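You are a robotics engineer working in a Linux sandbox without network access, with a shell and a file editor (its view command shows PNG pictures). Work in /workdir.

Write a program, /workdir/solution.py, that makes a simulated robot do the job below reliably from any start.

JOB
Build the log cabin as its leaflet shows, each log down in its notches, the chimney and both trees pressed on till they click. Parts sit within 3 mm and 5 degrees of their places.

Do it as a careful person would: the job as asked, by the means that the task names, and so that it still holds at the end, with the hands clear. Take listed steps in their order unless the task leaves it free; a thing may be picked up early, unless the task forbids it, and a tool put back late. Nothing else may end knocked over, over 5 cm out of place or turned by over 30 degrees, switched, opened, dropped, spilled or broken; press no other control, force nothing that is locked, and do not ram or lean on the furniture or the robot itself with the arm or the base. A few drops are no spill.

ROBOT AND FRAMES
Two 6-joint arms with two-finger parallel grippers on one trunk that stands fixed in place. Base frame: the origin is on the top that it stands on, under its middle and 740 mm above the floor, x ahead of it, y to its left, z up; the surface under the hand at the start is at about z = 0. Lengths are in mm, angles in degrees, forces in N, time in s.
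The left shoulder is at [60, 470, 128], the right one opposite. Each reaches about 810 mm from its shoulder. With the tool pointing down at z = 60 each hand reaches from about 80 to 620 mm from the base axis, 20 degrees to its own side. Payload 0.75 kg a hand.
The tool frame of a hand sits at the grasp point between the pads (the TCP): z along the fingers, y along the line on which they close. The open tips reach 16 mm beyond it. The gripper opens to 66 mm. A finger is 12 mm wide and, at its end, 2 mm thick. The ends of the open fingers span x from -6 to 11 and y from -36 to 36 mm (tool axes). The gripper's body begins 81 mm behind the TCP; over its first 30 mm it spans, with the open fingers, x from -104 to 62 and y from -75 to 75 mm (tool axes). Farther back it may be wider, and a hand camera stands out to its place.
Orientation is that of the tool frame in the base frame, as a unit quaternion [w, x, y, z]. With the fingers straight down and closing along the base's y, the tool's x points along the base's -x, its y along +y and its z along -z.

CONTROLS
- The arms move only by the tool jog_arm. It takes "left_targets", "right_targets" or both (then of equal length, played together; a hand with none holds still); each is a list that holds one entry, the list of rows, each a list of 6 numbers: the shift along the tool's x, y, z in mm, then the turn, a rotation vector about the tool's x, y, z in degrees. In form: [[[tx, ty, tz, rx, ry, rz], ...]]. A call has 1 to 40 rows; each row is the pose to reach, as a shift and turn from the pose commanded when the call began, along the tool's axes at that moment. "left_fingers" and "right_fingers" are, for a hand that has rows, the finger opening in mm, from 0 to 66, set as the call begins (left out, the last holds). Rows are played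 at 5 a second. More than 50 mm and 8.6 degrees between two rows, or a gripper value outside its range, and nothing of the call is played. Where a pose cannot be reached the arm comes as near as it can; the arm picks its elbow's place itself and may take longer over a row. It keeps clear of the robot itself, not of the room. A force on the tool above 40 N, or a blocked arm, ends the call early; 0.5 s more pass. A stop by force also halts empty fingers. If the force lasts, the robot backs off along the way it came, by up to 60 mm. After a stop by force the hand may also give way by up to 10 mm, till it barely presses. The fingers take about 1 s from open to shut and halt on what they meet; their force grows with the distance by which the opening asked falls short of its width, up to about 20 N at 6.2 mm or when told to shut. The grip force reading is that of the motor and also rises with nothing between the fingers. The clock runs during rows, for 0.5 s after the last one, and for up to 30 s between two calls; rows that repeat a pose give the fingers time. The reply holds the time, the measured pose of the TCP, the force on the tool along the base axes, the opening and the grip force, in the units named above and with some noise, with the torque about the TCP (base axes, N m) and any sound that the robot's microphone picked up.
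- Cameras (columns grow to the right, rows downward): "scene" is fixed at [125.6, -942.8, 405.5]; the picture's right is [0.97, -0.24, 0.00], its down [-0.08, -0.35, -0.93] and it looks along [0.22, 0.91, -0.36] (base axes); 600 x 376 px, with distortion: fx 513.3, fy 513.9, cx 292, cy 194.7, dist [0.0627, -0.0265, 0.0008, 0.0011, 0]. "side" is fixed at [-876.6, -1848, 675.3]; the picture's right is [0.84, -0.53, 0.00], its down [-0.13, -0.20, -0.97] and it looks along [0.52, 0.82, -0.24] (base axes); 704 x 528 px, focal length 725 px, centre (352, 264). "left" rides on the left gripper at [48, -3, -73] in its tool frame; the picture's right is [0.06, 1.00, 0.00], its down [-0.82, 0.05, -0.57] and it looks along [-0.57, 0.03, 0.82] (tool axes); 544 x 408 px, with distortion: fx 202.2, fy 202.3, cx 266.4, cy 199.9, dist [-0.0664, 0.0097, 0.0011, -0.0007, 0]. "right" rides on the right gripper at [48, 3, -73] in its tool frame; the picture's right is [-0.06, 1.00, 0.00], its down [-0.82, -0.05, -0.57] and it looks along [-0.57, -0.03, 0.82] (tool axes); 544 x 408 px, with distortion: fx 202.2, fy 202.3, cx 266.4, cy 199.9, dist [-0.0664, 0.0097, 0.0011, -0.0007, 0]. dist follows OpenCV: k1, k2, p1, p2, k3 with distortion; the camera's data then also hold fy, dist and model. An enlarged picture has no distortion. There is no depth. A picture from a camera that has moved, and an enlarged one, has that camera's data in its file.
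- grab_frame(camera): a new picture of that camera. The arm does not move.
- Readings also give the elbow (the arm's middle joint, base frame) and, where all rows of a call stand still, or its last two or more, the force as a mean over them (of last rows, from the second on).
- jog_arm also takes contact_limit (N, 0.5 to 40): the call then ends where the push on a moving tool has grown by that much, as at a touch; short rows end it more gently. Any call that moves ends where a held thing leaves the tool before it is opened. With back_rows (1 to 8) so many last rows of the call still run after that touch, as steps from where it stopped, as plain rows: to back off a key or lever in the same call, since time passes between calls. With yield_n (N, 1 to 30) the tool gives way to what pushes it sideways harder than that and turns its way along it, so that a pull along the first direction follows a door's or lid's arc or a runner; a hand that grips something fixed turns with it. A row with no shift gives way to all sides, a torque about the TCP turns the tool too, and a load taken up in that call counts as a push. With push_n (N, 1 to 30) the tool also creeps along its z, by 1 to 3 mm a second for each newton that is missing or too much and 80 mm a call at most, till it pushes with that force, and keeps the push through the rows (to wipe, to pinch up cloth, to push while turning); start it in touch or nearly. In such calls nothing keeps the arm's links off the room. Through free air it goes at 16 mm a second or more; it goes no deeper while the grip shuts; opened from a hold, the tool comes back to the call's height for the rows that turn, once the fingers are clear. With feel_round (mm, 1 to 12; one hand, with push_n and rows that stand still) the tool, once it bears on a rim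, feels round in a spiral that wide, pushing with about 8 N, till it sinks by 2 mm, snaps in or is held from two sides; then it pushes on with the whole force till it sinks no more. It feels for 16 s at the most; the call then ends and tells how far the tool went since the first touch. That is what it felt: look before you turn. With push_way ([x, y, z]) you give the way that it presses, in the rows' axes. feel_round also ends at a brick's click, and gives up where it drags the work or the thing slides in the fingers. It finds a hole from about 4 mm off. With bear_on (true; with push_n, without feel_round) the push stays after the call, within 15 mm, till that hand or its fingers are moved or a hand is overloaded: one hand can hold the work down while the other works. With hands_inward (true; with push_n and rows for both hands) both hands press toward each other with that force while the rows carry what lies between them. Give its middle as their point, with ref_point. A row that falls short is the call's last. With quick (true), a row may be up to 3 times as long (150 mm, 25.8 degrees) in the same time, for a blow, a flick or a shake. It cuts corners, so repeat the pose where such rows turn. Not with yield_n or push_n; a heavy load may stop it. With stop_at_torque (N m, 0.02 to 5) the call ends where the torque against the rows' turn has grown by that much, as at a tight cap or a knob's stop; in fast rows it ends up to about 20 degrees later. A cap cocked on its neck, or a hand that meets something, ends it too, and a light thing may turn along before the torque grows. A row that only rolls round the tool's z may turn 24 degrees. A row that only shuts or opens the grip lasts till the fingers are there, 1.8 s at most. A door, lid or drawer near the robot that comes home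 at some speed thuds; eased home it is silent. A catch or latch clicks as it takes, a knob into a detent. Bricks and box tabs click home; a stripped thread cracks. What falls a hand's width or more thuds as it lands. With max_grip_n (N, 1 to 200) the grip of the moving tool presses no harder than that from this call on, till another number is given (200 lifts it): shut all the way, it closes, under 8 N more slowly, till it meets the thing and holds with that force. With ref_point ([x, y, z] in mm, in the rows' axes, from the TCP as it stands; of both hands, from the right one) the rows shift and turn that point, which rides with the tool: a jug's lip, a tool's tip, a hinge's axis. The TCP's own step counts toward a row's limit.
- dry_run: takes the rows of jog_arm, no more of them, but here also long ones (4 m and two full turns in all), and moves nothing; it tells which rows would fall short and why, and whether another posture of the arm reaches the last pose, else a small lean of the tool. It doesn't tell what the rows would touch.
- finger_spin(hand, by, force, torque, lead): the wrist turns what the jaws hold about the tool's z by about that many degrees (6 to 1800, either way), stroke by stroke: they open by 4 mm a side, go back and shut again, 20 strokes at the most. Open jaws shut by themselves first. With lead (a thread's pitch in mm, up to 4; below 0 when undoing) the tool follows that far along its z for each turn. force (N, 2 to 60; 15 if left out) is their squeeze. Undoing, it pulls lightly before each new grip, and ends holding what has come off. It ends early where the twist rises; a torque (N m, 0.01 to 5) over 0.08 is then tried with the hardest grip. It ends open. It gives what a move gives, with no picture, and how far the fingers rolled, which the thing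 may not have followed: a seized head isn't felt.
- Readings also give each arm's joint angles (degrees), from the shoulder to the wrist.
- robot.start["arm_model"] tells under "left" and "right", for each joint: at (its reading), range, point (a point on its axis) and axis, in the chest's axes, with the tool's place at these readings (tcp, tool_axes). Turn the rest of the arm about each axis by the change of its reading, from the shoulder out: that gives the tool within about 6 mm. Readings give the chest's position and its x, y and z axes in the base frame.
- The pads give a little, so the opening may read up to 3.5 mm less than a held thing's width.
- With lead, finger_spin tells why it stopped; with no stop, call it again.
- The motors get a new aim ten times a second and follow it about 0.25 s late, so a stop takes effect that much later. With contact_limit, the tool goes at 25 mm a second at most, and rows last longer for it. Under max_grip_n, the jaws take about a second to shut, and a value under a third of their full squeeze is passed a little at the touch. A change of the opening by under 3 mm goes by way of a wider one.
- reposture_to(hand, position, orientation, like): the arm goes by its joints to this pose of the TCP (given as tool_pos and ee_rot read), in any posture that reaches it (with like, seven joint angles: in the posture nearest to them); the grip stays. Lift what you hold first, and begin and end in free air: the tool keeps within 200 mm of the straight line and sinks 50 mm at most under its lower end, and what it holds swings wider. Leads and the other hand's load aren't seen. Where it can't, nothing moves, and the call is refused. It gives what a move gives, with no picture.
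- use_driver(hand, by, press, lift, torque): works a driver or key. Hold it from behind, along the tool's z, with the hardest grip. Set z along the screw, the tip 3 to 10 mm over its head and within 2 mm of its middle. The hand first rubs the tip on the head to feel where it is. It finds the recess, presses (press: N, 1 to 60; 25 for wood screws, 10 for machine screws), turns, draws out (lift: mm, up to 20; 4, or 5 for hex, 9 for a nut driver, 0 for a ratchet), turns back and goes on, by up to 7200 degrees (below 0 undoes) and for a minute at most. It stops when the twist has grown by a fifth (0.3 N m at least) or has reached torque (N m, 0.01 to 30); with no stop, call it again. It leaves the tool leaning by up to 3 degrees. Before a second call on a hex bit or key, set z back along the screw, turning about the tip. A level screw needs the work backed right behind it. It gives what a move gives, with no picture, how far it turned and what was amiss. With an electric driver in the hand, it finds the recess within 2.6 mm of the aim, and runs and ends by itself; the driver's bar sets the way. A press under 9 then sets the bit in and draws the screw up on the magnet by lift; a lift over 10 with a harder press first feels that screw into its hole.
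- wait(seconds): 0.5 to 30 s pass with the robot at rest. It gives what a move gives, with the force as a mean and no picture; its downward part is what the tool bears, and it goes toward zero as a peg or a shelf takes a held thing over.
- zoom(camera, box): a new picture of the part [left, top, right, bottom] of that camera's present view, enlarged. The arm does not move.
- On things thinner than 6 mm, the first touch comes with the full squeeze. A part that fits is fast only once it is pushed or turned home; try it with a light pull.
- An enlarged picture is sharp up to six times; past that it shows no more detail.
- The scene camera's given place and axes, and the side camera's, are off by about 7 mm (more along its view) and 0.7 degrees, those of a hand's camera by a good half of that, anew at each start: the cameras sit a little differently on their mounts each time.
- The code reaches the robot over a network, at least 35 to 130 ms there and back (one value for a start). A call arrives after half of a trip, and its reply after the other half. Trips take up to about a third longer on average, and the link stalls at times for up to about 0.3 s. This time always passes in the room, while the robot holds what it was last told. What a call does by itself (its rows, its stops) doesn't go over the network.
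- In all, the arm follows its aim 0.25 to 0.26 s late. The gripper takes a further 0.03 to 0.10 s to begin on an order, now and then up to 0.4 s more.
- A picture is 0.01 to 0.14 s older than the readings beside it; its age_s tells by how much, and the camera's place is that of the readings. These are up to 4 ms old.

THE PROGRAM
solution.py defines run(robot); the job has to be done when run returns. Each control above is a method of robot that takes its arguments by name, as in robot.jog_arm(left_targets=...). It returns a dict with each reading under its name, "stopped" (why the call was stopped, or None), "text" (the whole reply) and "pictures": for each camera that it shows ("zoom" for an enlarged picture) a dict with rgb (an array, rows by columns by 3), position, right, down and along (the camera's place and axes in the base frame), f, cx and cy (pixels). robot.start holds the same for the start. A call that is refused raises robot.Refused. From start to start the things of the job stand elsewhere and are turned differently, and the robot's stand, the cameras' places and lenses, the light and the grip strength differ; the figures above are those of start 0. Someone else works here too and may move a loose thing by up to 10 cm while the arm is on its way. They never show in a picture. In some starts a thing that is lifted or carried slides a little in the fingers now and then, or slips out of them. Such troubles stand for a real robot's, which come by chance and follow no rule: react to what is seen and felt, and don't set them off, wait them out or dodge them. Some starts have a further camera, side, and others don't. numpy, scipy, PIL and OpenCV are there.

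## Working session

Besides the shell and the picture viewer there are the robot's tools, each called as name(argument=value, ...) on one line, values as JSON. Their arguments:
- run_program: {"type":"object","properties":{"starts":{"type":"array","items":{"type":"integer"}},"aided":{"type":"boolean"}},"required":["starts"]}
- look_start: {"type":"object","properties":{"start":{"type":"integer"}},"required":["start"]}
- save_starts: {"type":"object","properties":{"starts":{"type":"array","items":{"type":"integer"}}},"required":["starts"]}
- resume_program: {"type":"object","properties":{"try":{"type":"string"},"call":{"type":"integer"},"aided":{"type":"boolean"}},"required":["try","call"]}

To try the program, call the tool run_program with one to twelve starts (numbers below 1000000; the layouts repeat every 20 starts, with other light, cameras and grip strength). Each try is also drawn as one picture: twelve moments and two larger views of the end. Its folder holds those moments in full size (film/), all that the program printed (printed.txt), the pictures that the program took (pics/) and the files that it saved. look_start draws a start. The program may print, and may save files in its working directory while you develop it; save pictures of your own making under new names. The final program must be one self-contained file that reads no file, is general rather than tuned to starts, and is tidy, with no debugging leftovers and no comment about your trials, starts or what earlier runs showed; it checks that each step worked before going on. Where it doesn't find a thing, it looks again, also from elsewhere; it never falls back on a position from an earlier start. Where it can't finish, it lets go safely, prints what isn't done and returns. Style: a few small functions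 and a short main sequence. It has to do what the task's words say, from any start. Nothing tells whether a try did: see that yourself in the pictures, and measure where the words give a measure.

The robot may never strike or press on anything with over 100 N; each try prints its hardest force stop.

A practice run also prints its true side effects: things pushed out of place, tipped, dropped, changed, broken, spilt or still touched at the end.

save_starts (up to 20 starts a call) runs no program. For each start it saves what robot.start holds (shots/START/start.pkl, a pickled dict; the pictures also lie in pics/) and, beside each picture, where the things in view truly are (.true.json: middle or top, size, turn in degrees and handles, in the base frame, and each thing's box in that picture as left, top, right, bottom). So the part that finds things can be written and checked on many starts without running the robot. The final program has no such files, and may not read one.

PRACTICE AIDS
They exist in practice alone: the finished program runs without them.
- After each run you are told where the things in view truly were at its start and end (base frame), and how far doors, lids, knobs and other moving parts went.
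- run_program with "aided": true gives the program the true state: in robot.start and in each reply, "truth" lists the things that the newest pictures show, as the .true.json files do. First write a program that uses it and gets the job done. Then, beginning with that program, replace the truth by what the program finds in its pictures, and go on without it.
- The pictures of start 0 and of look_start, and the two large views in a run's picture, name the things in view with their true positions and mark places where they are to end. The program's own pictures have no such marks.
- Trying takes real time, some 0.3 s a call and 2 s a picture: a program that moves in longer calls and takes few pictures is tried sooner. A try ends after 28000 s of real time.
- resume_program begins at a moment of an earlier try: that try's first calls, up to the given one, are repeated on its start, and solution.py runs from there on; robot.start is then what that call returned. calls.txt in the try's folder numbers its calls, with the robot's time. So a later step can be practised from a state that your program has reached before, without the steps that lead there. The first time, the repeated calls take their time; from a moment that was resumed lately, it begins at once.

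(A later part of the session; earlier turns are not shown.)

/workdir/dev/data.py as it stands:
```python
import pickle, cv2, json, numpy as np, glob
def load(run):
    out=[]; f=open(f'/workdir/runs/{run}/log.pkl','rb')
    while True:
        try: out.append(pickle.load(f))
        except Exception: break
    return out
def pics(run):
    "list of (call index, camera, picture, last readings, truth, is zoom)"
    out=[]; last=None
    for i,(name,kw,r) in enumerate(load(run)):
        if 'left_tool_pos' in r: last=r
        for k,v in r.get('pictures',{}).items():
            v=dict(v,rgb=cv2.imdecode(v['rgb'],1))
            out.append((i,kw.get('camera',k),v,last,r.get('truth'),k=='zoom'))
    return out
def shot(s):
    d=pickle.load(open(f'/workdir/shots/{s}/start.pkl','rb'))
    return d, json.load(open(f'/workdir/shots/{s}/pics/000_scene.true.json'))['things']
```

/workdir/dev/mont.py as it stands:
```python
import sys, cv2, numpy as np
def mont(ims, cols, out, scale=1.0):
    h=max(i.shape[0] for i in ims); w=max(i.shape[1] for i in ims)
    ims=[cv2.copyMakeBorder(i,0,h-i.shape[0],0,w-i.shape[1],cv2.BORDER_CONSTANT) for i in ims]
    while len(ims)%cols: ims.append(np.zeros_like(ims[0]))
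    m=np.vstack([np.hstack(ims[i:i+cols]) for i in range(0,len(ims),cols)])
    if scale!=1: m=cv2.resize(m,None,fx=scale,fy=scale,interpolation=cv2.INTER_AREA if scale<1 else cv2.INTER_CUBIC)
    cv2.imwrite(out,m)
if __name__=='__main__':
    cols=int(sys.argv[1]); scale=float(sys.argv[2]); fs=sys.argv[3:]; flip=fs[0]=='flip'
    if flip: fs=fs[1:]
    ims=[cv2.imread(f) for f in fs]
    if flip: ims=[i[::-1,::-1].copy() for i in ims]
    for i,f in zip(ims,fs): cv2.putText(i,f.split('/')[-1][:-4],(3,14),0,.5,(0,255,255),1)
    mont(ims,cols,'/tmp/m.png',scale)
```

```bash
cd /workdir && cat src/60_task.py; cat dev/build.py dev/x1.py dev/x2.py dev/ed.py
```

```text
# ---------------------------------------------------------------- the steps

GRIPPED = np.array([1.5, 0.5, 1.5, 3, 1.5, 0.7])  # how far a part may shift and turn as the fingers shut
SLID = np.array([4, 0.2, 3, 0.5, 4, 0.3])  # and how far on its way
NUDGED = np.array([5, 5, 4, 4, 4, 4])
LOOKOUTS = [(270, 130, 270), (305, 365, 300), (410, 340, 270), (400, 130, 270), (220, 230, 270), (340, 460, 300)]
TOLERANCE = 2.6, 3, 4.5  # mm beside and above the seat, and degrees
ATTEMPTS = 14


def calibrate(bench, arm):
    """Learn the errors of the arm's joints from views of the base that differ more and more."""
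    bench.base.found = False
    for x, y, z, yaw in [(290, 70, 270, 0), (290, 130, 270, 0), (300, 170, 230, -50)]:
        with suppress(Interrupted):
            park(bench, arm.other)
            travel(bench, arm, lookout(arm, x, 35 + y * arm.sign, z, yaw * arm.sign), 66)
            view = bench.look(arm).view
            if not bench.base.found:
                bench.find_base(view)
    dev('BIAS', arm.bias.sum(0), bench.belief.doubt(arm)[:6])  #DEV


def examine(bench, arm, guess):
    """Look at a fallen part from three sides, to tell which it is and how it has come to lie."""
    middle, sightings = apply(guess.pose, guess.shape.middle), []
    for pose in vantages(bench, arm, middle):
        travel(bench, arm, pose, 66)
        shown = patches(bench.look(arm, guess, 100).view.frozen(), bench.known, [guess.shape.colour])
        sightings += islice((patch for patch in shown if norm(np.cross(patch.sight, middle - patch.view.eye)) < 80), 1)
    guesses = bench.guesses(sightings, True) if len(sightings) > 1 else []
    guesses = [part for part in guesses if any(patch.view.holds(part) for patch in sightings)]
    if guesses:
        bench.recognise(guesses, [patch.view for patch in sightings], sightings[-1])


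def identify(bench, arm, patch):
    """Find out whether the patch is a missing part. One that has been seen before may have fallen over since."""
    strayed = any(part.quality and part.shape.colour == patch.colour for part in bench.missing)
    guesses = bench.guesses([patch], strayed)
    if guesses and strayed:
        examine(bench, arm, guesses[0])
    elif guesses and any(not part.quality for part in bench.parts):
        bench.recognise(guesses, [arm.picture(guesses[0])], patch)


def search(bench):
    """Look from one place after another, first where they last were, till the base and all parts are found."""
    places = [(bench.arms[int(y < 0)], x, y, 280) for x, y in (part.pose[:2, 3] for part in bench.missing) if x]
    places += [(arm, x, 35 + y * arm.sign, z)
               for arm, (x, y, z) in [*product(bench.arms, LOOKOUTS[:3]), *product(bench.arms[::-1], LOOKOUTS[3:])]]
    for arm, *place in places:
        if bench.missing and not arm.load:
            with suppress(Interrupted):
                park(bench, arm.other)
                travel(bench, arm, lookout(arm, *place), 66)
                for patch in bench.survey(arm):
                    identify(bench, arm, patch)


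def lose(part):
    part.found = isinstance(part.parent, Arm)
    raise Interrupted(f"the {part.kind.name} is not where it was")


def approach(bench, arm, part, hold):
    """Bring the open fingers round the part, looking at it on the way."""
    planned = part.pose
    above = part.shape.heights(planned).max() - (planned @ hold)[2, 3] + 24
    travel(bench, arm, arm.backed_off(planned @ hold, HOVER), opening(arm, part, hold))
    bench.belief.loosen(part, SLID if part.parent else NUDGED * LEVEL / 3)
    if not bench.confirm(bench.look(arm), part, NUDGED * LEVEL, 0.85):
        lose(part)
    if misfit(part, planned)[0] > 12:
        raise Interrupted(f"the {part.kind.name} has moved")
    for height, trust in (above, 1), (2, 0):
        arm.move(arm.backed_off(part.pose @ hold, height), step=12, trust=trust)
        if bench.look(arm).doubts(part, 0.5):
            lose(part)
    arm.settle(part.pose @ hold, 1.3)


def fetch(bench, seat, parts):
    """Pick up one of the parts for the seat, or take it from the other hand."""
    part, arm, way, hold = choose(bench, seat, parts)
    giver, width = part.parent, part.kind.width(hold)
    part.put(way, giver)
    approach(bench, arm, part, hold)
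    arm.grip(0)
    dev('GRIPPED', arm.width, width, between(part.pose @ hold, arm.pose))  #DEV
    if not width - 7 < arm.width < width + 1.5:
        arm.grip(opening(arm, part, hold))
        lose(part)
    x, _, z, _, pitch, _ = motion_of(inv(arm.pose) @ part.pose @ hold)
    arm.origin, arm.failures = stopovers(bench, part.kind)[0] if giver else shift(z=SKIM) @ part.pose, 0
    arm.load, part.parent, part.local = part, arm, motion([x, 0, z, 0, pitch, 0]) @ inv(hold)
    bench.belief.loosen(part, GRIPPED, 0)
    if giver:
        giver.load = None
        giver.grip(66)
    (giver or arm).rise(50 if giver else 25)
    return arm


def inspect(bench, arm, part, slack):
    """Measure the part and the cabin with both hands' cameras, and tell whether the watching one bears the part out."""
    bench.belief.loosen(part, slack)
    before = part.local  #DEV
    fit = bench.look(arm.other, part)
    if not bench.confirm(fit, bench.base, NUDGED * LEVEL):
        lose(bench.base)
    borne_out = bench.confirm(fit, part, 2 * SLID if arm.load else NUDGED)
    bench.look(arm)
    dev('inspect', between(before, part.local), 'doubt', bench.belief.doubt(part), borne_out)  #DEV
    return borne_out


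def over(arm, seat, height):
    """The pose of the hand at which its part is this far above the seat."""
    return shift(z=height) @ seat.pose @ inv(arm.load.local)


def align(bench, arm, seat):
    """Bring the held part to just above where it would meet its seat, measuring and correcting in turn."""
    height = seat.kind.depth + 3
    arm.move(over(arm, seat, height + 4), trust=1)
    for within in np.linspace(0.8, 1.4, 5):
        if not inspect(bench, arm, arm.load, SLID / 4):
            lose(arm.load)
        dev('OVER', between(over(arm, seat, height) @ arm.load.local, arm.load.pose))  #DEV
        if arm.is_at(over(arm, seat, height), within):
            return
        arm.settle(over(arm, seat, height), within - 0.1)


def lower(bench, arm, seat):
    """Bring the held part straight down till it all but rests in its seat, and anew if it strays on the way."""
    part = arm.load
    for within in 1.4, 1.7, np.inf:
        align(bench, arm, seat)
        arm.move(shift(z=(4 if part.kind.clicks else 0.5) - seat.error(part)[1]) @ arm.pose, step=5)
        inspect(bench, arm, part, SLID / 2)
        dev('DOWN', between(seat.pose, part.pose), arm.clicked)  #DEV
        aside, above, _ = seat.error(part)
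        if aside < within or (part.kind.clicks and above < 8.3):
            return
        arm.rise(part.kind.depth + 10)


def press(arm, astray):
    """Push the held part down, harder each time, till it clicks. If it has missed its peg, feel round for that first."""
    pushes = [{"push_n": 8, "feel_round": 4}] * int(astray) + [{"push_n": force} for force in (8, 11, 14)]
    for push in pushes:
        if not arm.clicked:
            pose = arm.pose  #DEV
            arm.jog(np.zeros((8, 6)), push_way=(-arm.pose[2, :3]).tolist(), **push)
            dev('PUSH', push, arm.pose[:3, 3] - pose[:3, 3], between(pose, arm.pose)[3:])  #DEV
    arm.jog(np.zeros((2, 6)))


def release(bench, arm):
    """Open the fingers and take them up clear of the part."""
    part = arm.load
    arm.grip(arm.width + 10)
    part.put(part.pose)
    arm.load = None
    bench.belief.loosen(part, NUDGED / 3, 0)
    arm.rise(part.shape.heights(part.pose).max() - arm.pose[2, 3] + 40)


def place(bench, arm, seat):
    """Set the held part into its seat, let go and see that it sits there."""
    part, arm.clicked = arm.load, False
    travel(bench, arm, arm.raised(over(arm, seat, part.kind.depth + 25), 0))
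    watch(bench, arm.other, seat)
    inspect(bench, arm, part, SLID)
    lower(bench, arm, seat)
    if part.kind.clicks and seat.error(part)[0] < 3.5:
        press(arm, astray=seat.error(part)[1] > 8.3)
        inspect(bench, arm, part, SLID / 2)
    if seat.error(part)[1] > 3.5 and not (part.kind.clicks and arm.clicked):
        raise Interrupted(f"the {part.kind.name} did not go down")
    release(bench, arm)
    part.put(part.pose, seat.parent)
    if seat.parent is not bench.base:
        bench.belief.loosen(seat.parent, NUDGED * LEVEL / 3)
    inspect(bench, arm, part, np.zeros(6))
    dev('PLACED', part.kind.name, between(seat.pose, part.pose))  #DEV
    if not part.kind.clicks and (seat.error(part) > TOLERANCE).any():
        part.put(part.pose)
        raise Interrupted(f"the {part.kind.name} does not sit right")
    seat.part = part


def set_down(bench, arm, goal):
    """Put the held part down just below the goal."""
    park(bench, arm.other)
    travel(bench, arm, arm.raised(shift(z=20) @ goal @ inv(arm.load.local), 0))
    bench.look(arm)
    heights = arm.load.shape.heights
    arm.move(shift(z=heights(goal).min() - heights(arm.load.pose).min() - SKIM - 1) @ arm.pose, step=5)
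    release(bench, arm)


def can_bring(bench, arm, goal):
    """Whether the hand can bring its part to the goal as it holds it."""
    pose = goal @ inv(arm.load.local)
    return arm.posture(pose) is not None and room(arm, pose, bench.standing, loaded=False) > -1


def advance(bench, seat):
    """Bring a part into the seat, or else to a place from which it can be taken better."""
    arm = next((arm for arm in bench.arms if arm.load), None) or fetch(bench, seat, bench.loose)
    if can_bring(bench, arm, seat.pose):
        return place(bench, arm, seat)
    for goal in stopovers(bench, seat.kind):
        if can_bring(bench, arm, goal):
            return set_down(bench, arm, goal)
    for goal in meetings(seat.kind):
        if can_bring(bench, arm, goal):
            park(bench, arm.other)
            travel(bench, arm, goal @ inv(arm.load.local))
            bench.belief.loosen(arm.load, SLID)
            bench.look(arm)
            return fetch(bench, seat, [arm.load])
    set_down(bench, arm, arm.origin)


def recover(bench):
    """Lift the hands off the work and note what has left the fingers. Give up a hold that has failed three times."""
    for arm in bench.arms:
        part, arm.failures = arm.load, arm.failures + 1
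        arm.mishaps.append(arm.angles)
        with suppress(Interrupted):
            if arm.pose[2, 3] < 190:
                arm.rise(40)
        if part and arm.width < 7:
            part.put(part.pose)
            part.found, arm.load = False, None
        elif part and arm.failures >= 3 and bench.base.found:
            with suppress(Interrupted):
                set_down(bench, arm, arm.origin)
                part.found = False


def fill(bench, seat):
    """Try till a part sits in the seat, and tell whether one does."""
    while not seat.part and seat.attempts < ATTEMPTS:
        seat.attempts += 1
        try:
            advance(bench, seat)
        except Interrupted as reason:
            dev('INTERRUPTED', reason)  #DEV
            recover(bench)
            search(bench)
    return bool(seat.part)


def review(bench):
    """Take up again each step whose part has been pushed out of its place, unless other parts rest on it by now."""
    for seat in bench.uppermost:
        if (seat.error(seat.part) > TOLERANCE).any():
            dev('REOPENED', seat.kind.name, seat.error(seat.part))  #DEV
            seat.vacate()


def withdraw(bench):
    for arm in bench.arms:
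        with suppress(Interrupted):
            if arm.load:
                set_down(bench, arm, arm.origin)
            park(bench, arm)


def run(robot):
    bench = Bench(robot)
    for arm in bench.arms[::-1]:
        calibrate(bench, arm)
    search(bench)
    while bench.empty and fill(bench, bench.empty[0]):
        review(bench)
    withdraw(bench)
    print("Not done: " + ", ".join(seat.kind.name for seat in bench.empty) if bench.empty else "The cabin is built.")
import glob,sys,re
src=''.join(open(f).read() for f in sorted(glob.glob('/workdir/src/*.py')))
if sys.argv[1:2]==['final']:
    src=''.join(l for l in src.splitlines(True) if not l.rstrip().endswith('#DEV'))
else:
    src+=''.join(open(f).read() for f in sys.argv[1:])+open('/workdir/dev/rec.py').read()
compile(src,'solution.py','exec'); open('/workdir/solution.py','w').write(src); print(src.count('\n'),'lines')

_bi = Bench.__init__
def _b2(self, robot):
    _bi(self, robot); self.seats = [s for s in self.seats if s.kind in (PANEL, TREE)]
Bench.__init__ = _b2

# forced drops
DROPS = {'door': 1, 'tree': 2, 'gable': 2, 'chimney': 1, 'ridge pole': 1, 'roof': 1, 'long log': 1, 'short log': 1}
_follow, _fill, _due, _rng = Arm.follow, fill, [], []
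def fill(bench, seat):
    if not _rng: _rng.append(np.random.default_rng(int(abs(bench.arms[0].colours.sum()) * 1e3)))
    share = DROPS.get(seat.kind.name, 0) / sum(k is seat.kind for k, _ in LEAFLET)
    _due[:] = [1] if _rng[0].random() < share and not seat.attempts else []
    ok = _fill(bench, seat)
    if not ok and seat.kind in (PANEL, TREE, CHIMNEY):
        print('FAILED', seat.kind.name); withdraw(bench); bench.seats.remove(seat)
        for p in bench.missing: bench.parts.remove(p)
        return True
    return ok
def _f2(self, path, fingers=None, trust=0.0):
    if not (_due and self.load and len(path) > 7): return _follow(self, path, fingers, trust)
    _due.clear(); k = _rng[0].integers(1, len(path)); _follow(self, path[:k], None, 1)
    self.grip(self.width + 8); self.grip(0)
    raise Interrupted(f'FORCED DROP {self.load.kind.name} at {self.pose[:3, 3].round()} width {self.width}')
Arm.follow = _f2
def sub(f,a,b):
    f=__import__('glob').glob(f'/workdir/src/{f}*')[0]; s=open(f).read(); assert a in s,(f,a); open(f,'w').write(s.replace(a,b))
def cut(f,a,b,new):
    f=__import__('glob').glob(f'/workdir/src/{f}*')[0]; s=open(f).read(); i=s.index(a); j=s.index(b,i) if b else len(s); open(f,'w').write(s[:i]+new+s[j:])
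```

```bash
cd /workdir && python3 dev/build.py final && cat dev/rec.py dev/v.sh dev/lib.py dev/acc.py dev/sum.py dev/show.py dev/tfall.py
```

```text
1528 lines


# ---- development only
import pickle as _pickle, time as _time
class _Rec:
    def __init__(s, robot):
        s._r = robot; s.start = robot.start; s.Refused = robot.Refused; s.f = open('log.pkl', 'wb'); s.n = 0; s.t = 0
        s.txt = open('dev.txt', 'w'); s.states = open('states.pkl', 'wb'); s.truth = None
        s.put('start', {}, robot.start)
    def put(s, name, kw, r):
        for v in r.get('pictures', {}).values(): v['n'] = s.n
        q = dict(r); q['pictures'] = {k: dict(v, rgb=cv2.imencode('.png', v['rgb'])[1]) for k, v in r.get('pictures', {}).items()}
        _pickle.dump((name, kw, q), s.f); s.f.flush(); s.t = r.get('time_s', s.t); s.truth = r.get('truth') or s.truth
        if r.get('stopped'): dev('STOP', r['stopped'])
        for line in r['text'].split('\n'):
            if 'sound' in line or 'heard' in line: dev('SOUND', line)
    def __getattr__(s, name):
        def call(**kw):
            r = getattr(s._r, name)(**kw); s.n += 1; s.put(name, kw, r); return r
        return call
np.set_printoptions(precision=2, suppress=True, linewidth=200)
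def _fmt(a):
    if isinstance(a, np.ndarray): return '[' + ' '.join(f'{x:.3g}' if abs(x) >= 1 else f'{x:.2f}'.replace('0.', '.') for x in a.ravel().round(2)) + ']'
    return f'{a:.2f}' if isinstance(a, (float, np.floating)) else str(a)
def dev(*a, state=None):
    line = ' '.join([f'{REC.n:4d} {REC.t:4.0f}', *map(_fmt, a)]); print(line, file=REC.txt, flush=True)
    if a[0] in ('INTERRUPTED',): print(line[:150], flush=True)
    if state:
        bench, views, part = state
        _pickle.dump(dict(n=REC.n, base=bench.base.pose, part=bench.parts.index(part) if part in bench.parts else -1,
                          parts=[(p.kind.name, p.pose, 'base' if p.rides_on(bench.base) else next((a.side for a in bench.arms if a.load is p), None), p.found) for p in bench.parts], cov=bench.belief.covariance.astype('f4'),
                          seats=[bench.parts.index(s.part) if s.part else -1 for s in bench.seats],
                          arms=[(a.pose, a.camera.local, a.width, a.colours, a.bias, a.readings) for a in bench.arms],
                          views=[(v.n, v.camera.pose) for v in views]), REC.states); REC.states.flush()
_view_init = View.__init__
def _vi(self, picture, *a): _view_init(self, picture, *a); self.n = picture.get('n')
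View.__init__ = _vi
_run = run
def run(robot):
    global REC
    REC = _Rec(robot)
    _run(REC)
# v.sh RUN a b [exclude regex]
awk -v a=$2 -v b=$3 '$1>=a && $1<=b' /workdir/runs/$1/dev.txt | grep -Ev "${4:-look |settle|inspect|OVER}" | cut -c1-${W:-175} | uniq
import glob,sys,time
sys.path.insert(0,'/workdir/dev')
for _f in sorted(glob.glob('/workdir/src/*.py')): exec(compile(open(_f).read(),_f,'exec'))
exec(open('/workdir/dev/vis.py').read())
KIND={'cabin base':(BASE,-15),'long log':(LONG_LOG,0),'short log':(SHORT_LOG,0),'gable':(GABLE,-15.5),'ridge pole':(POLE,0),'cabin door panel':(PANEL,0),'cabin roof':(ROOF,-37.2)}
def true_pose(t): return shift(*t['centre'])@turn(z=t['yaw'])@shift(z=KIND[t['name']][1])
def dec(r):
    r=dict(r); r['pictures']={k:dict(v,rgb=cv2.imdecode(v['rgb'],1)) for k,v in r.get('pictures',{}).items()}; return r
def _fmt(a):
    if isinstance(a, np.ndarray): return '[' + ' '.join(f'{x:.3g}' if abs(x) >= 1 else f'{x:.2f}'.replace('0.', '.') for x in a.ravel().round(2)) + ']'
    return f'{a:.2f}' if isinstance(a, (float, np.floating)) else str(a)
def dev(*a,state=None): print(*map(_fmt,a))
def true_bench(s):
    d,T=shot(s)
    class Rb: start=d
    b=Bench(Rb); b.base.local=true_pose(T[0]); b.parts=[Part(KIND[t['name']][0],true_pose(t)) for t in T[1:]]
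    B=shift(*T[-1]['centre'][:2],9)@turn(z=T[-1]['yaw'])@shift(-60,5)
    b.parts+=[Part(TREE,B@shift(-125,-125)),Part(TREE,B@shift(-50,-125)),Part(CHIMNEY,B@shift(25,-125))]
    for p in [b.base]+b.parts: p.found=True
    return b
# acc.py 017 : true final offsets from the seats (x y z yaw tilt) and the program's estimates at release
exec(open('/workdir/dev/lib.py').read())
for d in sorted(glob.glob(f'/workdir/runs/{sys.argv[1]}*')):
    run=d.split('/')[-1]; last={}; B=None
    for n,k,r in load(run):
        T=[t for t in r.get('truth') or [] if 'centre' in t and t['name'] in KIND]
        for t in T:
            if t['name']=='cabin base': B=true_pose(t)
        for t in T:
            for i,(kind,place) in enumerate(LEAFLET):
                e=(inv(B)@true_pose(t))[:3,3]-place[:3,3]
                if KIND[t['name']][0] is kind and norm(e)<11: last[i]=np.r_[e,(t['yaw']-yaw_of(B)+45)%90-45,t.get('tilt',0)]
    print(run,' '.join(f"{norm(last[i][:3]):.1f}"+('!' if abs(last[i][3:]).max()>2 else '') if i in last else '-' for i in range(15)))
    if 'v' in sys.argv:
        for i in last:
            if norm(last[i][:3])>2: print('   ',i,LEAFLET[i][0].name,_fmt(last[i]))
# compact summary of runs: usage sum.py 015 [keys]
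import sys,glob,re
keys=sys.argv[2:] or ['INTERRUPTED','STOP','SOUND','CONFIRM']
for d in sorted(glob.glob(f'/workdir/runs/{sys.argv[1]}*')):
    L=open(d+'/dev.txt').read().splitlines(); print('==',d.split('/')[-1],L[-1][:10],'placed',sum('PLACED' in l for l in L))
    for l in L:
        if any(k in l for k in keys): print(l[:170])
# usage: show.py run n [n...]  -> overlays of the logged states with those call numbers
exec(open('/workdir/dev/lib.py').read())
KINDS={k.name:k for k,_ in LEAFLET}
def states(run):
    f=open(f'/workdir/runs/{run}/states.pkl','rb'); out=[]
    while True:
        try: out.append(pickle.load(f))
        except Exception: return out
_c={}
def recall(run,st):
    if run not in _c:
        _c.clear(); L=load(run)
        class Rb: start=dec(L[0][2])
        _c[run]=L,Bench(Rb)
    L,b=_c[run]; b.base.local=st['base']; b.base.found=True; b.belief.covariance=st['cov'].astype(float)
    for a,(pose,cam,w,col,bias,ra) in zip(b.arms,st['arms']): a.local,a.camera.local,a.colours,a.bias,a.readings,a.last_seen,a.load=pose,cam,col,bias,ra,ra,None; a.spread(w)
    for p,(name,pose,par,found) in zip(b.parts,st['parts']):
        p.put(pose); p.found=found
        if par=='base': p.put(pose,b.base)
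        elif par: a=b.arms[par=='right']; p.put(pose,a); a.load=p
    for s,i in zip(b.seats,st['seats']): s.part=b.parts[i] if i>=0 else None
    views=[]
    for n,pose in st['views']:
        name,kw,r=L[n]; a=b.arms[kw['camera']=='right']; v=a.view(list(dec(r)['pictures'].values())[0]); v.n=n
        views.append(v)
    return b,views,b.parts[st['part']] if st['part']>=0 else None
if __name__=='__main__' and sys.argv[0].endswith('show.py'):
    run=sys.argv[1]; S=states(run); ims=[]; raw='raw' in sys.argv
    for n in [int(x) for x in sys.argv[2:] if x.isdigit()]:
        st=[s for s in S if s['n']<=n][-1]; b,views,part=recall(run,st)
        for v in views:
            im=overlay(v,b.known,k=2,Outline=Outline) if not raw else cv2.resize(np.uint8(v.rgb[::-1,::-1,::-1]),None,fx=2,fy=2)
            cv2.putText(im,str(v.n),(5,30),0,1,(0,255,255),2); ims.append(im)
    mont(ims,2 if len(ims)<=4 else 3,'/tmp/m.png',0.7 if len(ims)<=4 else 0.55)
# offline planner test for fallen parts: tfall.py KIND shots...
exec(open('/workdir/dev/lib.py').read())
_dev=dev
def dev(*a,**k):
    if 'v' in sys.argv: _dev(*a)
kind=globals()[sys.argv[1]]; rng=np.random.default_rng(1)
for s in [int(x) for x in sys.argv[2:] if x.isdigit()]:
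  for which in [i for i,(k,_) in enumerate(LEAFLET) if k is kind][-2:]:
    b=true_bench(s); b.seats[-3].parent=next(p for p in b.parts if p.kind is ROOF)
    for a in b.arms: a.reaches=lambda pose,w,a=a: norm(pose[:2,3]-a.points[0,:2])>125+w/2
    for seat in b.seats[:which+1]:
        part=min((p for p in b.loose if p.kind is seat.kind),key=lambda p:norm(p.pose[:2,3]-3*seat.pose[:2,3]+2*b.base.pose[:2,3]))
        if seat is not b.seats[which]: part.put(seat.pose,b.base); seat.part=part
    P=part.pose; out=[]
    for trial in range(6):
        while True:
            yaw=rng.uniform(0,360) if kind.clicks else yaw_of(P)+180*(trial%2)+rng.normal()*30
            part.put(shift(*(P[:2,3]+rng.uniform(.1,.5)*(seat.pose[:2,3]-P[:2,3])+rng.normal(size=2)*15),9)@turn(z=yaw)@kind.rests[1+rng.integers(len(kind.rests)-1)]@kind.nearly[trial//2%len(kind.nearly)])
            if all(gap(part,p)>0 for p in b.standing if p is not part): break
        log=[]; t=time.time(); dev("AT",part.pose[:3,3],"top",part.pose[:3,2],"gap",min(gap(part,p) for p in b.standing if p is not part))
        for step in range(4):
            try: _,arm,way,hold=choose(b,seat,[part])
            except Interrupted: log.append('FAIL'); break
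            for a in b.arms: a.load=None
            arm.load,part.parent,part.local=part,arm,inv(hold); arm.spread(kind.width(hold))
            if can_bring(b,arm,seat.pose): log.append(arm.side[0]+':seat'); break
            g=[g for g in stopovers(b,kind) if can_bring(b,arm,g)]
            if g: log.append(arm.side[0]+':stop'); arm.load=None; part.put(shift(z=-4)@g[0]); continue
            g=[g for g in meetings(kind) if can_bring(b,arm,g)]
            arm.local=g[0]@hold; log.append(arm.side[0]+':meet')
        for a in b.arms: a.load=None
        out.append('>'.join(log)+f'({time.time()-t:.0f})')
    print(s,which,*out)
```

run_program(starts=[57,58])

```text
start 57: the program ran to its end; ended at 910 s after 684 calls; force stops 0; side effects: none; picture: runs/022_start57/film.png
truly, at the start (base frame, mm): cabin base middle [324.0, 54.0, 15.0], turned -91.0 degrees; long log middle [231.0, 277.0, 21.0], turned -86.0 degrees; long log middle [284.0, 281.0, 21.0], turned -86.0 degrees; short log middle [219.0, 457.0, 21.0], turned -86.0 degrees; short log middle [272.0, 460.0, 21.0], turned -86.0 degrees; long log middle [337.0, 284.0, 21.0], turned -86.0 degrees; long log middle [390.0, 288.0, 21.0], turned -86.0 degrees; short log middle [325.0, 464.0, 21.0], turned -86.0 degrees; short log middle [378.0, 467.0, 21.0], turned -86.0 degrees; long log middle [443.0, 291.0, 21.0], turned -86.0 degrees; long log middle [496.0, 295.0, 21.0], turned -86.0 degrees; gable middle [439.0, 471.0, 37.0], turned -86.0 degrees; gable middle [453.0, -164.0, 37.0], turned -87.0 degrees; ridge pole middle [460.0, -333.0, 16.0], turned -87.0 degrees; cabin door panel middle [312.0, -150.0, 35.0], turned -87.0 degrees; cabin roof middle [335.0, -334.0,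 46.0], turned -87.0 degrees
truly, at the end (base frame, mm): cabin base middle [324.0, 54.0, 15.0], turned -92.0 degrees; long log middle [306.0, 54.0, 30.0], turned -91.0 degrees; long log middle [306.0, 54.0, 53.0], turned -91.0 degrees; short log middle [342.0, -6.0, 65.0], turned 178.0 degrees; short log middle [345.0, 113.0, 65.0], turned -1.0 degrees; long log middle [307.0, 54.0, 77.0], turned -91.0 degrees; long log middle [382.0, 52.0, 77.0], turned -91.0 degrees; short log middle [343.0, -6.0, 42.0], turned -2.0 degrees; short log middle [344.0, 112.0, 42.0], turned -1.0 degrees; long log middle [381.0, 52.0, 53.0], turned -92.0 degrees; long log middle [381.0, 52.0, 30.0], turned -91.0 degrees; gable middle [346.0, 114.0, 105.0], turned -1.0 degrees; gable middle [342.0, -6.0, 105.0], turned 179.0 degrees; ridge pole middle [344.0, 55.0, 126.0], turned -91.0 degrees; cabin door panel middle [285.0, 55.0, 44.0], turned 89.0 degrees; cabin roof middle [344.0, 54.0, 127.0], turned -92.0 degrees
The cabin is built.

start 58: the program ran to its end; ended at 878 s after 646 calls; force stops 0; side effects: none; picture: runs/022_start58/film.png
truly, at the start (base frame, mm): cabin base middle [345.0, 42.0, 15.0], turned -88.0 degrees; long log middle [210.0, 330.0, 21.0], turned -94.0 degrees; long log middle [263.0, 326.0, 21.0], turned -94.0 degrees; short log middle [223.0, 510.0, 21.0], turned -94.0 degrees; short log middle [276.0, 506.0, 21.0], turned -94.0 degrees; long log middle [316.0, 322.0, 21.0], turned -94.0 degrees; long log middle [368.0, 318.0, 21.0], turned -94.0 degrees; short log middle [329.0, 502.0, 21.0], turned -94.0 degrees; short log middle [382.0, 498.0, 21.0], turned -94.0 degrees; long log middle [421.0, 314.0, 21.0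], turned -94.0 degrees; long log middle [474.0, 310.0, 21.0], turned -94.0 degrees; gable middle [443.0, 493.0, 37.0], turned -94.0 degrees; gable middle [477.0, -180.0, 37.0], turned -93.0 degrees; ridge pole middle [468.0, -350.0, 16.0], turned -93.0 degrees; cabin door panel middle [338.0, -153.0, 35.0], turned -93.0 degrees; cabin roof middle [344.0, -339.0, 46.0], turned -93.0 degrees
truly, at the end (base frame, mm): cabin base middle [345.0, 42.0, 15.0], turned -88.0 degrees; long log middle [327.0, 41.0, 77.0], turned -88.0 degrees; long log middle [403.0, 45.0, 77.0], turned -88.0 degrees; short log middle [367.0, -17.0, 65.0], turned -178.0 degrees; short log middle [362.0, 102.0, 65.0], turned 3.0 degrees; long log middle [327.0, 41.0, 30.0], turned -88.0 degrees; long log middle [327.0, 41.0, 53.0], turned -88.0 degrees; short log middle [367.0, -17.0, 42.0], turned -177.0 degrees; short log middle [363.0, 103.0, 42.0], turned 2.0 degrees; long log middle [402.0, 45.0, 53.0], turned -88.0 degrees; long log middle [403.0, 45.0, 30.0], turned -88.0 degrees; gable middle [363.0, 104.0, 105.0], turned -177.0 degrees; gable middle [367.0, -16.0, 105.0], turned -178.0 degrees; ridge pole middle [365.0, 44.0, 126.0], turned -88.0 degrees; cabin door panel middle [306.0, 40.0, 44.0], turned -88.0 degrees; cabin roof middle [365.0, 43.0, 127.0], turned -88.0 degrees
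The cabin is built.
```

View /workdir/runs/022_start57/film.png

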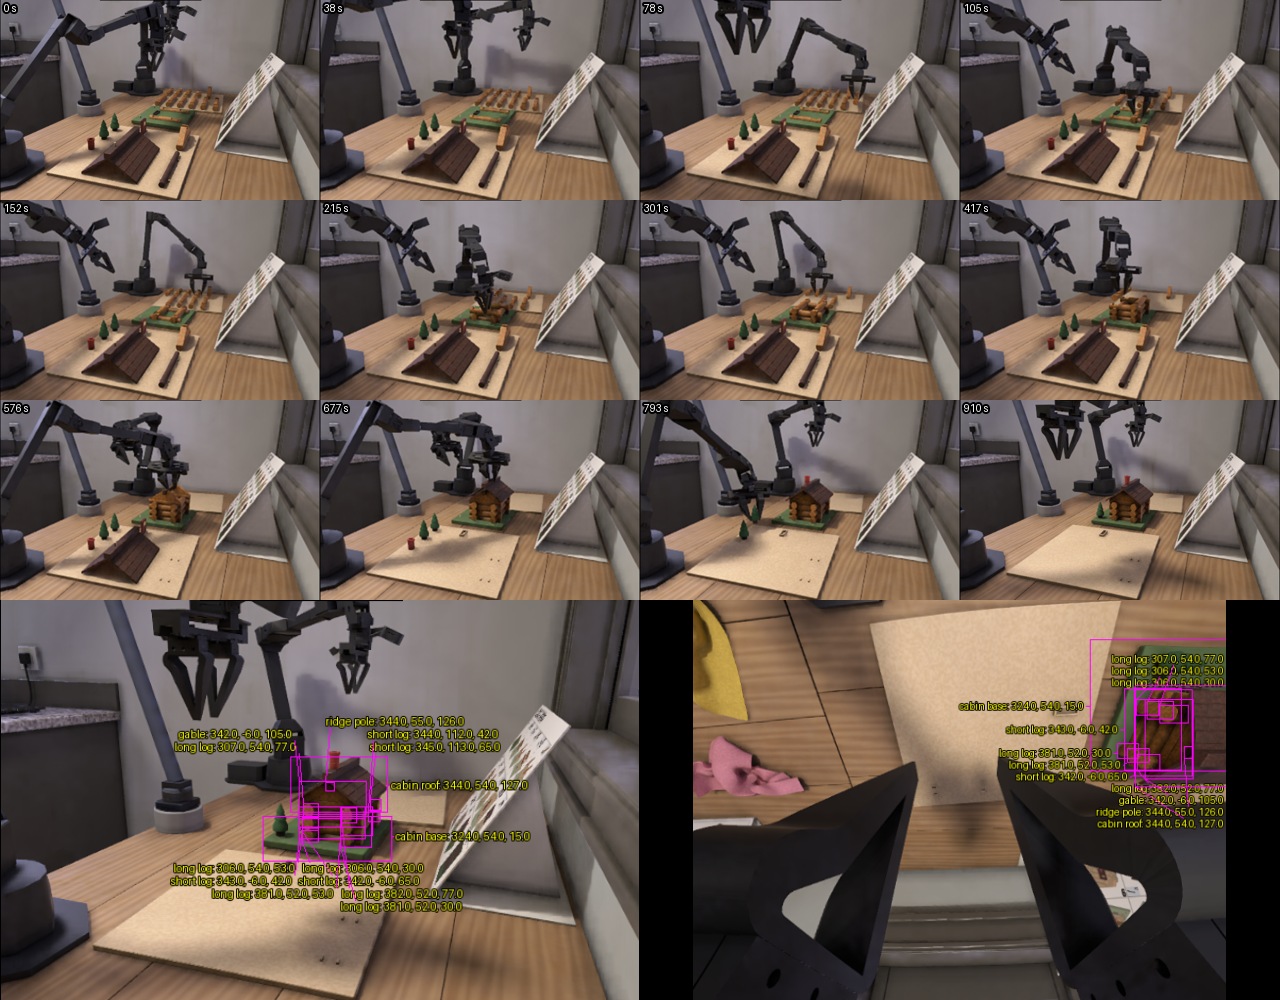

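```bash
cd /workdir && ls runs/022_start57 runs/022_start57/film; grep -c . runs/022_start57/calls.txt; grep -i "heard" runs/022_start5*/calls.txt | cut -c1-200; tail -3 runs/022_start57/calls.txt | cut -c1-300; cat dev/vis.py
```

```text
runs/022_start57:
calls.txt
film
film.png
pics
printed.txt
solution.py

runs/022_start57/film:
00_0s.png
01_38s.png
02_78s.png
03_105s.png
04_152s.png
05_215s.png
06_301s.png
07_417s.png
08_576s.png
09_677s.png
10_793s.png
11_910s.png
684
682 902.8 s grab_frame
683 906.8 s jog_arm
684 910.3 s jog_arm
import sys; sys.path.insert(0,'/workdir/dev')
from data import *
from mont import mont
np.set_printoptions(precision=2,suppress=True,linewidth=200)
def overlay(view,bodies,k=2,reach=3,flip=True,allrim=False,Outline=None):
    Outline=Outline or globals()['Outline']
    im=cv2.resize(view.rgb.astype(np.uint8)[:,:,::-1],None,fx=k,fy=k,interpolation=cv2.INTER_CUBIC)
    def dot(p,c): cv2.circle(im,tuple(((p+.5)*k*16-8).astype(int)),12,c,-1,cv2.LINE_AA,4)
    if allrim:
        eye=view.camera.pose[:3,3]
        px=view.project(np.vstack([Outline.rim(b,0,eye) for b in bodies])[:,:3])
        for p in px[view.contains(px,0)]: dot(p,(255,200,0))
    o=Outline(view,bodies)
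    if len(o.points): off,sc=o.search(1+2*o.tolerance); ok=((abs(off)<2*o.tolerance[:,None]+.3)&(sc>.25)).any(1)
    else: ok=[]
    for p,g in zip(o.pixels,ok): dot(p,(0,255,0) if g else (0,0,255))
    return im[::-1,::-1].copy() if flip else im
```

View /tmp/m.png

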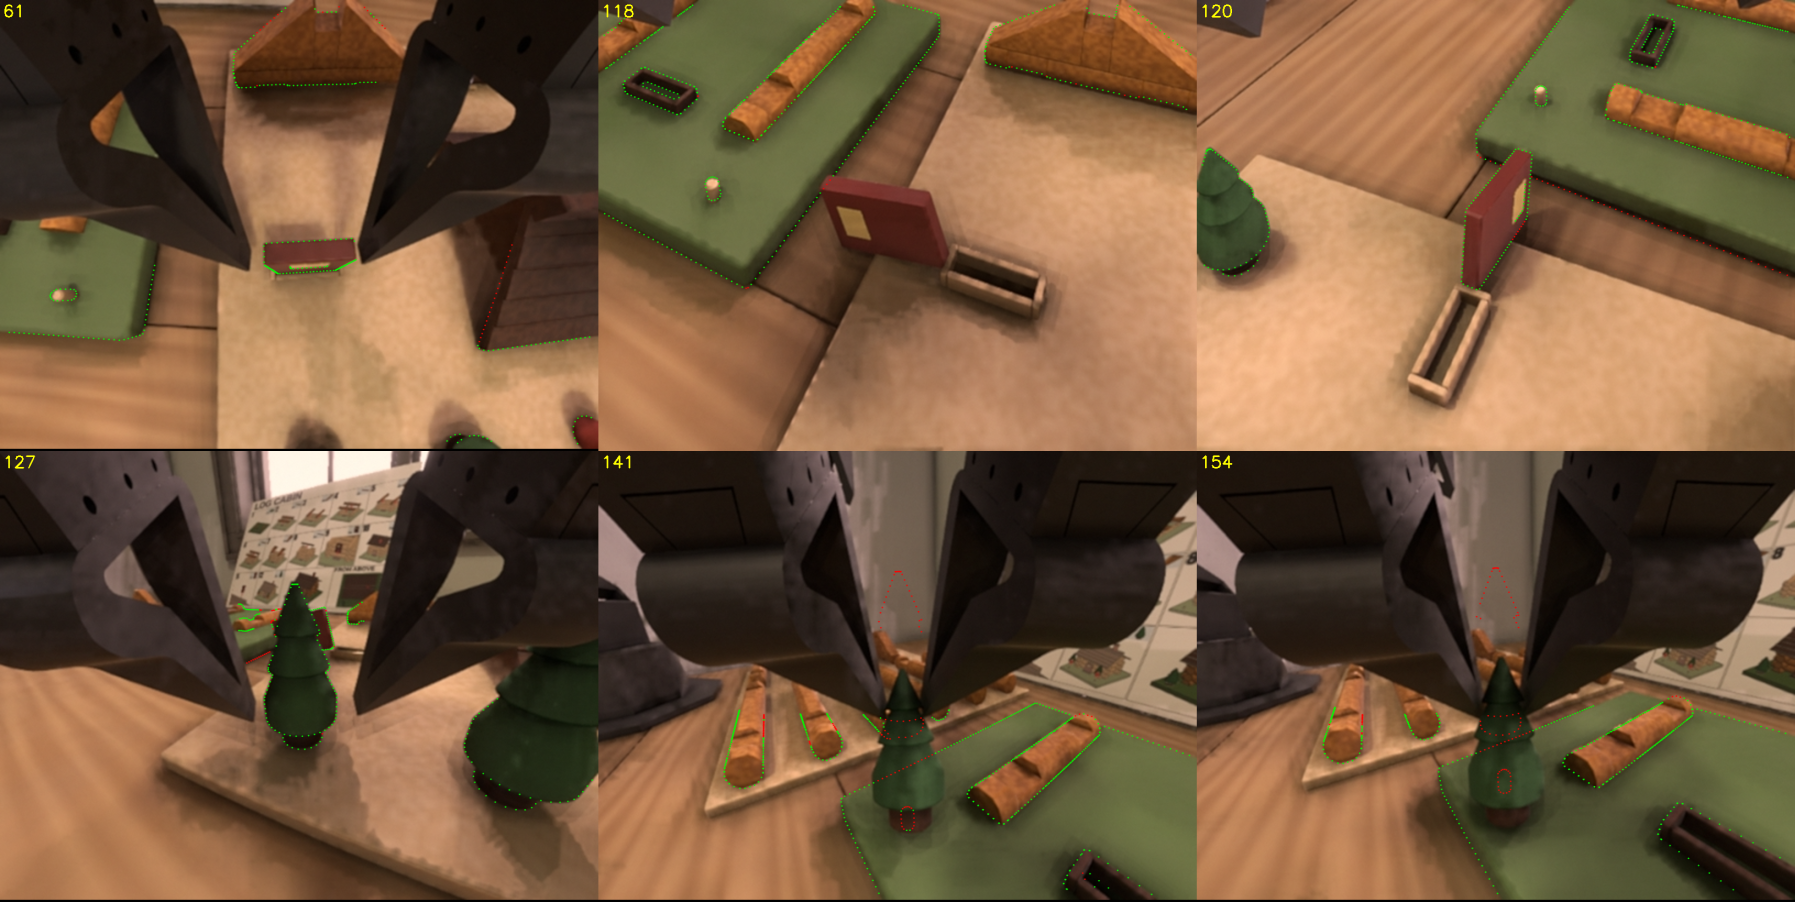

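```bash
cd /workdir && python3 dev/sum.py 021_start45 INTERRUPTED STOP SOUND PLAN FOUND PLACED GRIPPED | uniq -f2 | cut -c1-170; echo; python3 dev/sum.py 019 SOUND | cut -c1-80
```

```text
== 021_start45  265  450  placed 2
  17   26 FOUND long log 1.00 [224 284 21.3] 87.99 [.00 .00 1]
  18   26 FOUND long log 0.95 [277 282 21] -91.90 [-.00 -.00 1]
  19   26 FOUND long log 0.97 [330 281 20.4] -91.89 [.00 .00 1]
  20   26 FOUND short log 0.98 [230 464 19.6] -91.94 [-.00 .00 1]
  21   26 FOUND short log 0.95 [283 463 19.6] 88.06 [.00 .00 1]
  22   26 FOUND short log 0.98 [337 462 19.3] -91.90 [.00 .00 1]
  23   26 FOUND door 0.97 [311 -165 34.1] -85.37 [.00 .00 1]
  26   31 FOUND long log 0.96 [381 281 20.5] -91.38 [.00 .00 1]
  27   31 FOUND gable 0.99 [446 460 21] -91.36 [.00 .00 1]
  28   31 FOUND short log 0.93 [385 461 20.7] -91.31 [-.00 .00 1]
  31   35 FOUND long log 0.94 [433 281 21.6] -91.55 [.00 -.00 1]
  35   38 FOUND tree 1.00 [204 -250 9.04] 38.65 [.00 .00 1]
  36   38 FOUND tree 1.00 [198 -175 9.15] 61.23 [.00 -.00 1]
  37   38 FOUND chimney 1.00 [210 -325 10.2] -17.92 [-.00 .00 1]
  40   42 FOUND roof 0.96 [334 -350 9.96] -85.62 [-.00 .00 1]
  41   42 FOUND ridge pole 1.00 [459 -346 16.2] -85.65 [.00 .00 1]
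  44   45 FOUND gable 1.00 [445 -177 21.5] -85.64 [.00 .00 1]
  55   61 FOUND long log 0.93 [485 273 21.6] -92.38 [-.00 -.00 1]
  55   61 PLAN door 2.97 right hold [-.00 -9.11 20.9] z [.34 -.00 -.94] x [.94 -.01 .34] [44 24 92 13 79 36] [70 43 58 -20 73 -105]
  63   74 GRIPPED 33.00 34.00 [-.26 .84 1.02 -.18 .22 .03]
  67   80 INTERRUPTED FORCED DROP door at [ 314. -168.  110.] width 0.2
 120  194 FOUND door 0.98 [299 -116 26.3] 96.14 [.97 .02 -.26]
 120  194 INTERRUPTED no hand can take the door as it lies
 121  202 PLAN tree 4.51 right hold [.16 -.09 26.3] z [.25 .43 -.87] x [-.44 -.75 -.50] [78 -2 140 -48 29 86] [71 42 67 -8 42 16]
 129  218 GRIPPED 28.40 30.00 [1.17 .25 -1.03 -.67 -.08 -.07]
 133  225 INTERRUPTED FORCED DROP tree at [266.  62.  81.] width 15.7
 142  238 STOP stopped in row 5 (right hand): the force on the tool passed its limit at 40 N (the readings are from after the stop); the commanded pose is now the measure
 142  238 INTERRUPTED stopped in row 5 (right hand): the force on the tool passed its limit at 40 N (the readings are from after the stop); the commanded pose is now the 
 155  255 STOP stopped in row 8 (right hand): the force on the tool passed its limit at 40 N (the readings are from after the stop); the commanded pose is now the measure
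 155  255 INTERRUPTED stopped in row 8 (right hand): the force on the tool passed its limit at 40 N (the readings are from after the stop); the commanded pose is now the 
 171  293 FOUND tree 0.97 [179 -189 7.81] 152.03 [-.01 .01 1]
 171  293 PLAN tree 4.67 right hold [.13 -.13 26.3] z [.36 .35 -.87] x [-.62 -.61 -.50] [85 -1 139 -46 40 103] [73 44 63 -19 48 38]
 181  316 GRIPPED 28.60 30.00 [1.47 -.20 .56 .29 .18 .06]
 196  336 STOP stopped in row 7 (right hand): it sank and bears again, or is held from two sides; the commanded pose is now the measured one
 196  336 SOUND heard: snap
 203  341 PLACED tree [-.17 -.29 -.08 .09 -.06 -.18]
 203  341 PLAN tree 1.10 right hold [-2.81 1.62 24.4] z [.00 .00 -1] x [-.51 -.86 -.00] [57 -3 135 .00 49 1] [63 33 78 .00 69 3]
 213  362 GRIPPED 28.60 30.00 [.48 -.12 -.97 -.27 .03 -.01]
 217  368 INTERRUPTED FORCED DROP tree at [ 243. -165.   92.] width 0.1
 228  395 FOUND tree 0.98 [243 -168 7.68] -179.18 [-.01 .01 1]
 228  395 PLAN tree 1.11 right hold [-3.14 .84 24.4] z [-.00 .00 -1] x [-.27 -.96 -.00] [59 11 115 -1 54 -16] [63 33 78 -.00 69 -12]
 236  411 GRIPPED 28.40 30.00 [.68 -.31 1.27 .13 .43 -.18]
 257  440 STOP stopped in row 7 (right hand): it sank and bears again, or is held from two sides; the commanded pose is now the measured one
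 257  440 SOUND heard: snap
 264  445 PLACED tree [.75 -.04 .11 .00 -1.06 -.02]

== 019_start32  817 1132  placed 18
 631  846 SOUND heard: snap
 775 1069 SOUND heard: snap
 810 1123 SOUND heard: snap
== 019_start33  819 1085  placed 18
 723  947 SOUND heard: snap
 775 1020 SOUND heard: snap
 812 1075 SOUND heard: snap
== 019_start35  711  956  placed 18
 639  834 SOUND heard: snap
 671  895 SOUND heard: snap
 704  947 SOUND heard: snap
== 019_start36  629  923  placed 18
 555  799 SOUND heard: snap
 587  859 SOUND heard: snap
 622  914 SOUND heard: snap
== 019_start37  753 1040  placed 16
 522  662 SOUND heard: snap
== 019_start38  206  265  placed 3
== 019_start39  179  235  placed 3
== 019_start44  641  893  placed 18
 564  769 SOUND heard: snap
 599  827 SOUND heard: snap
 634  884 SOUND heard: snap
```

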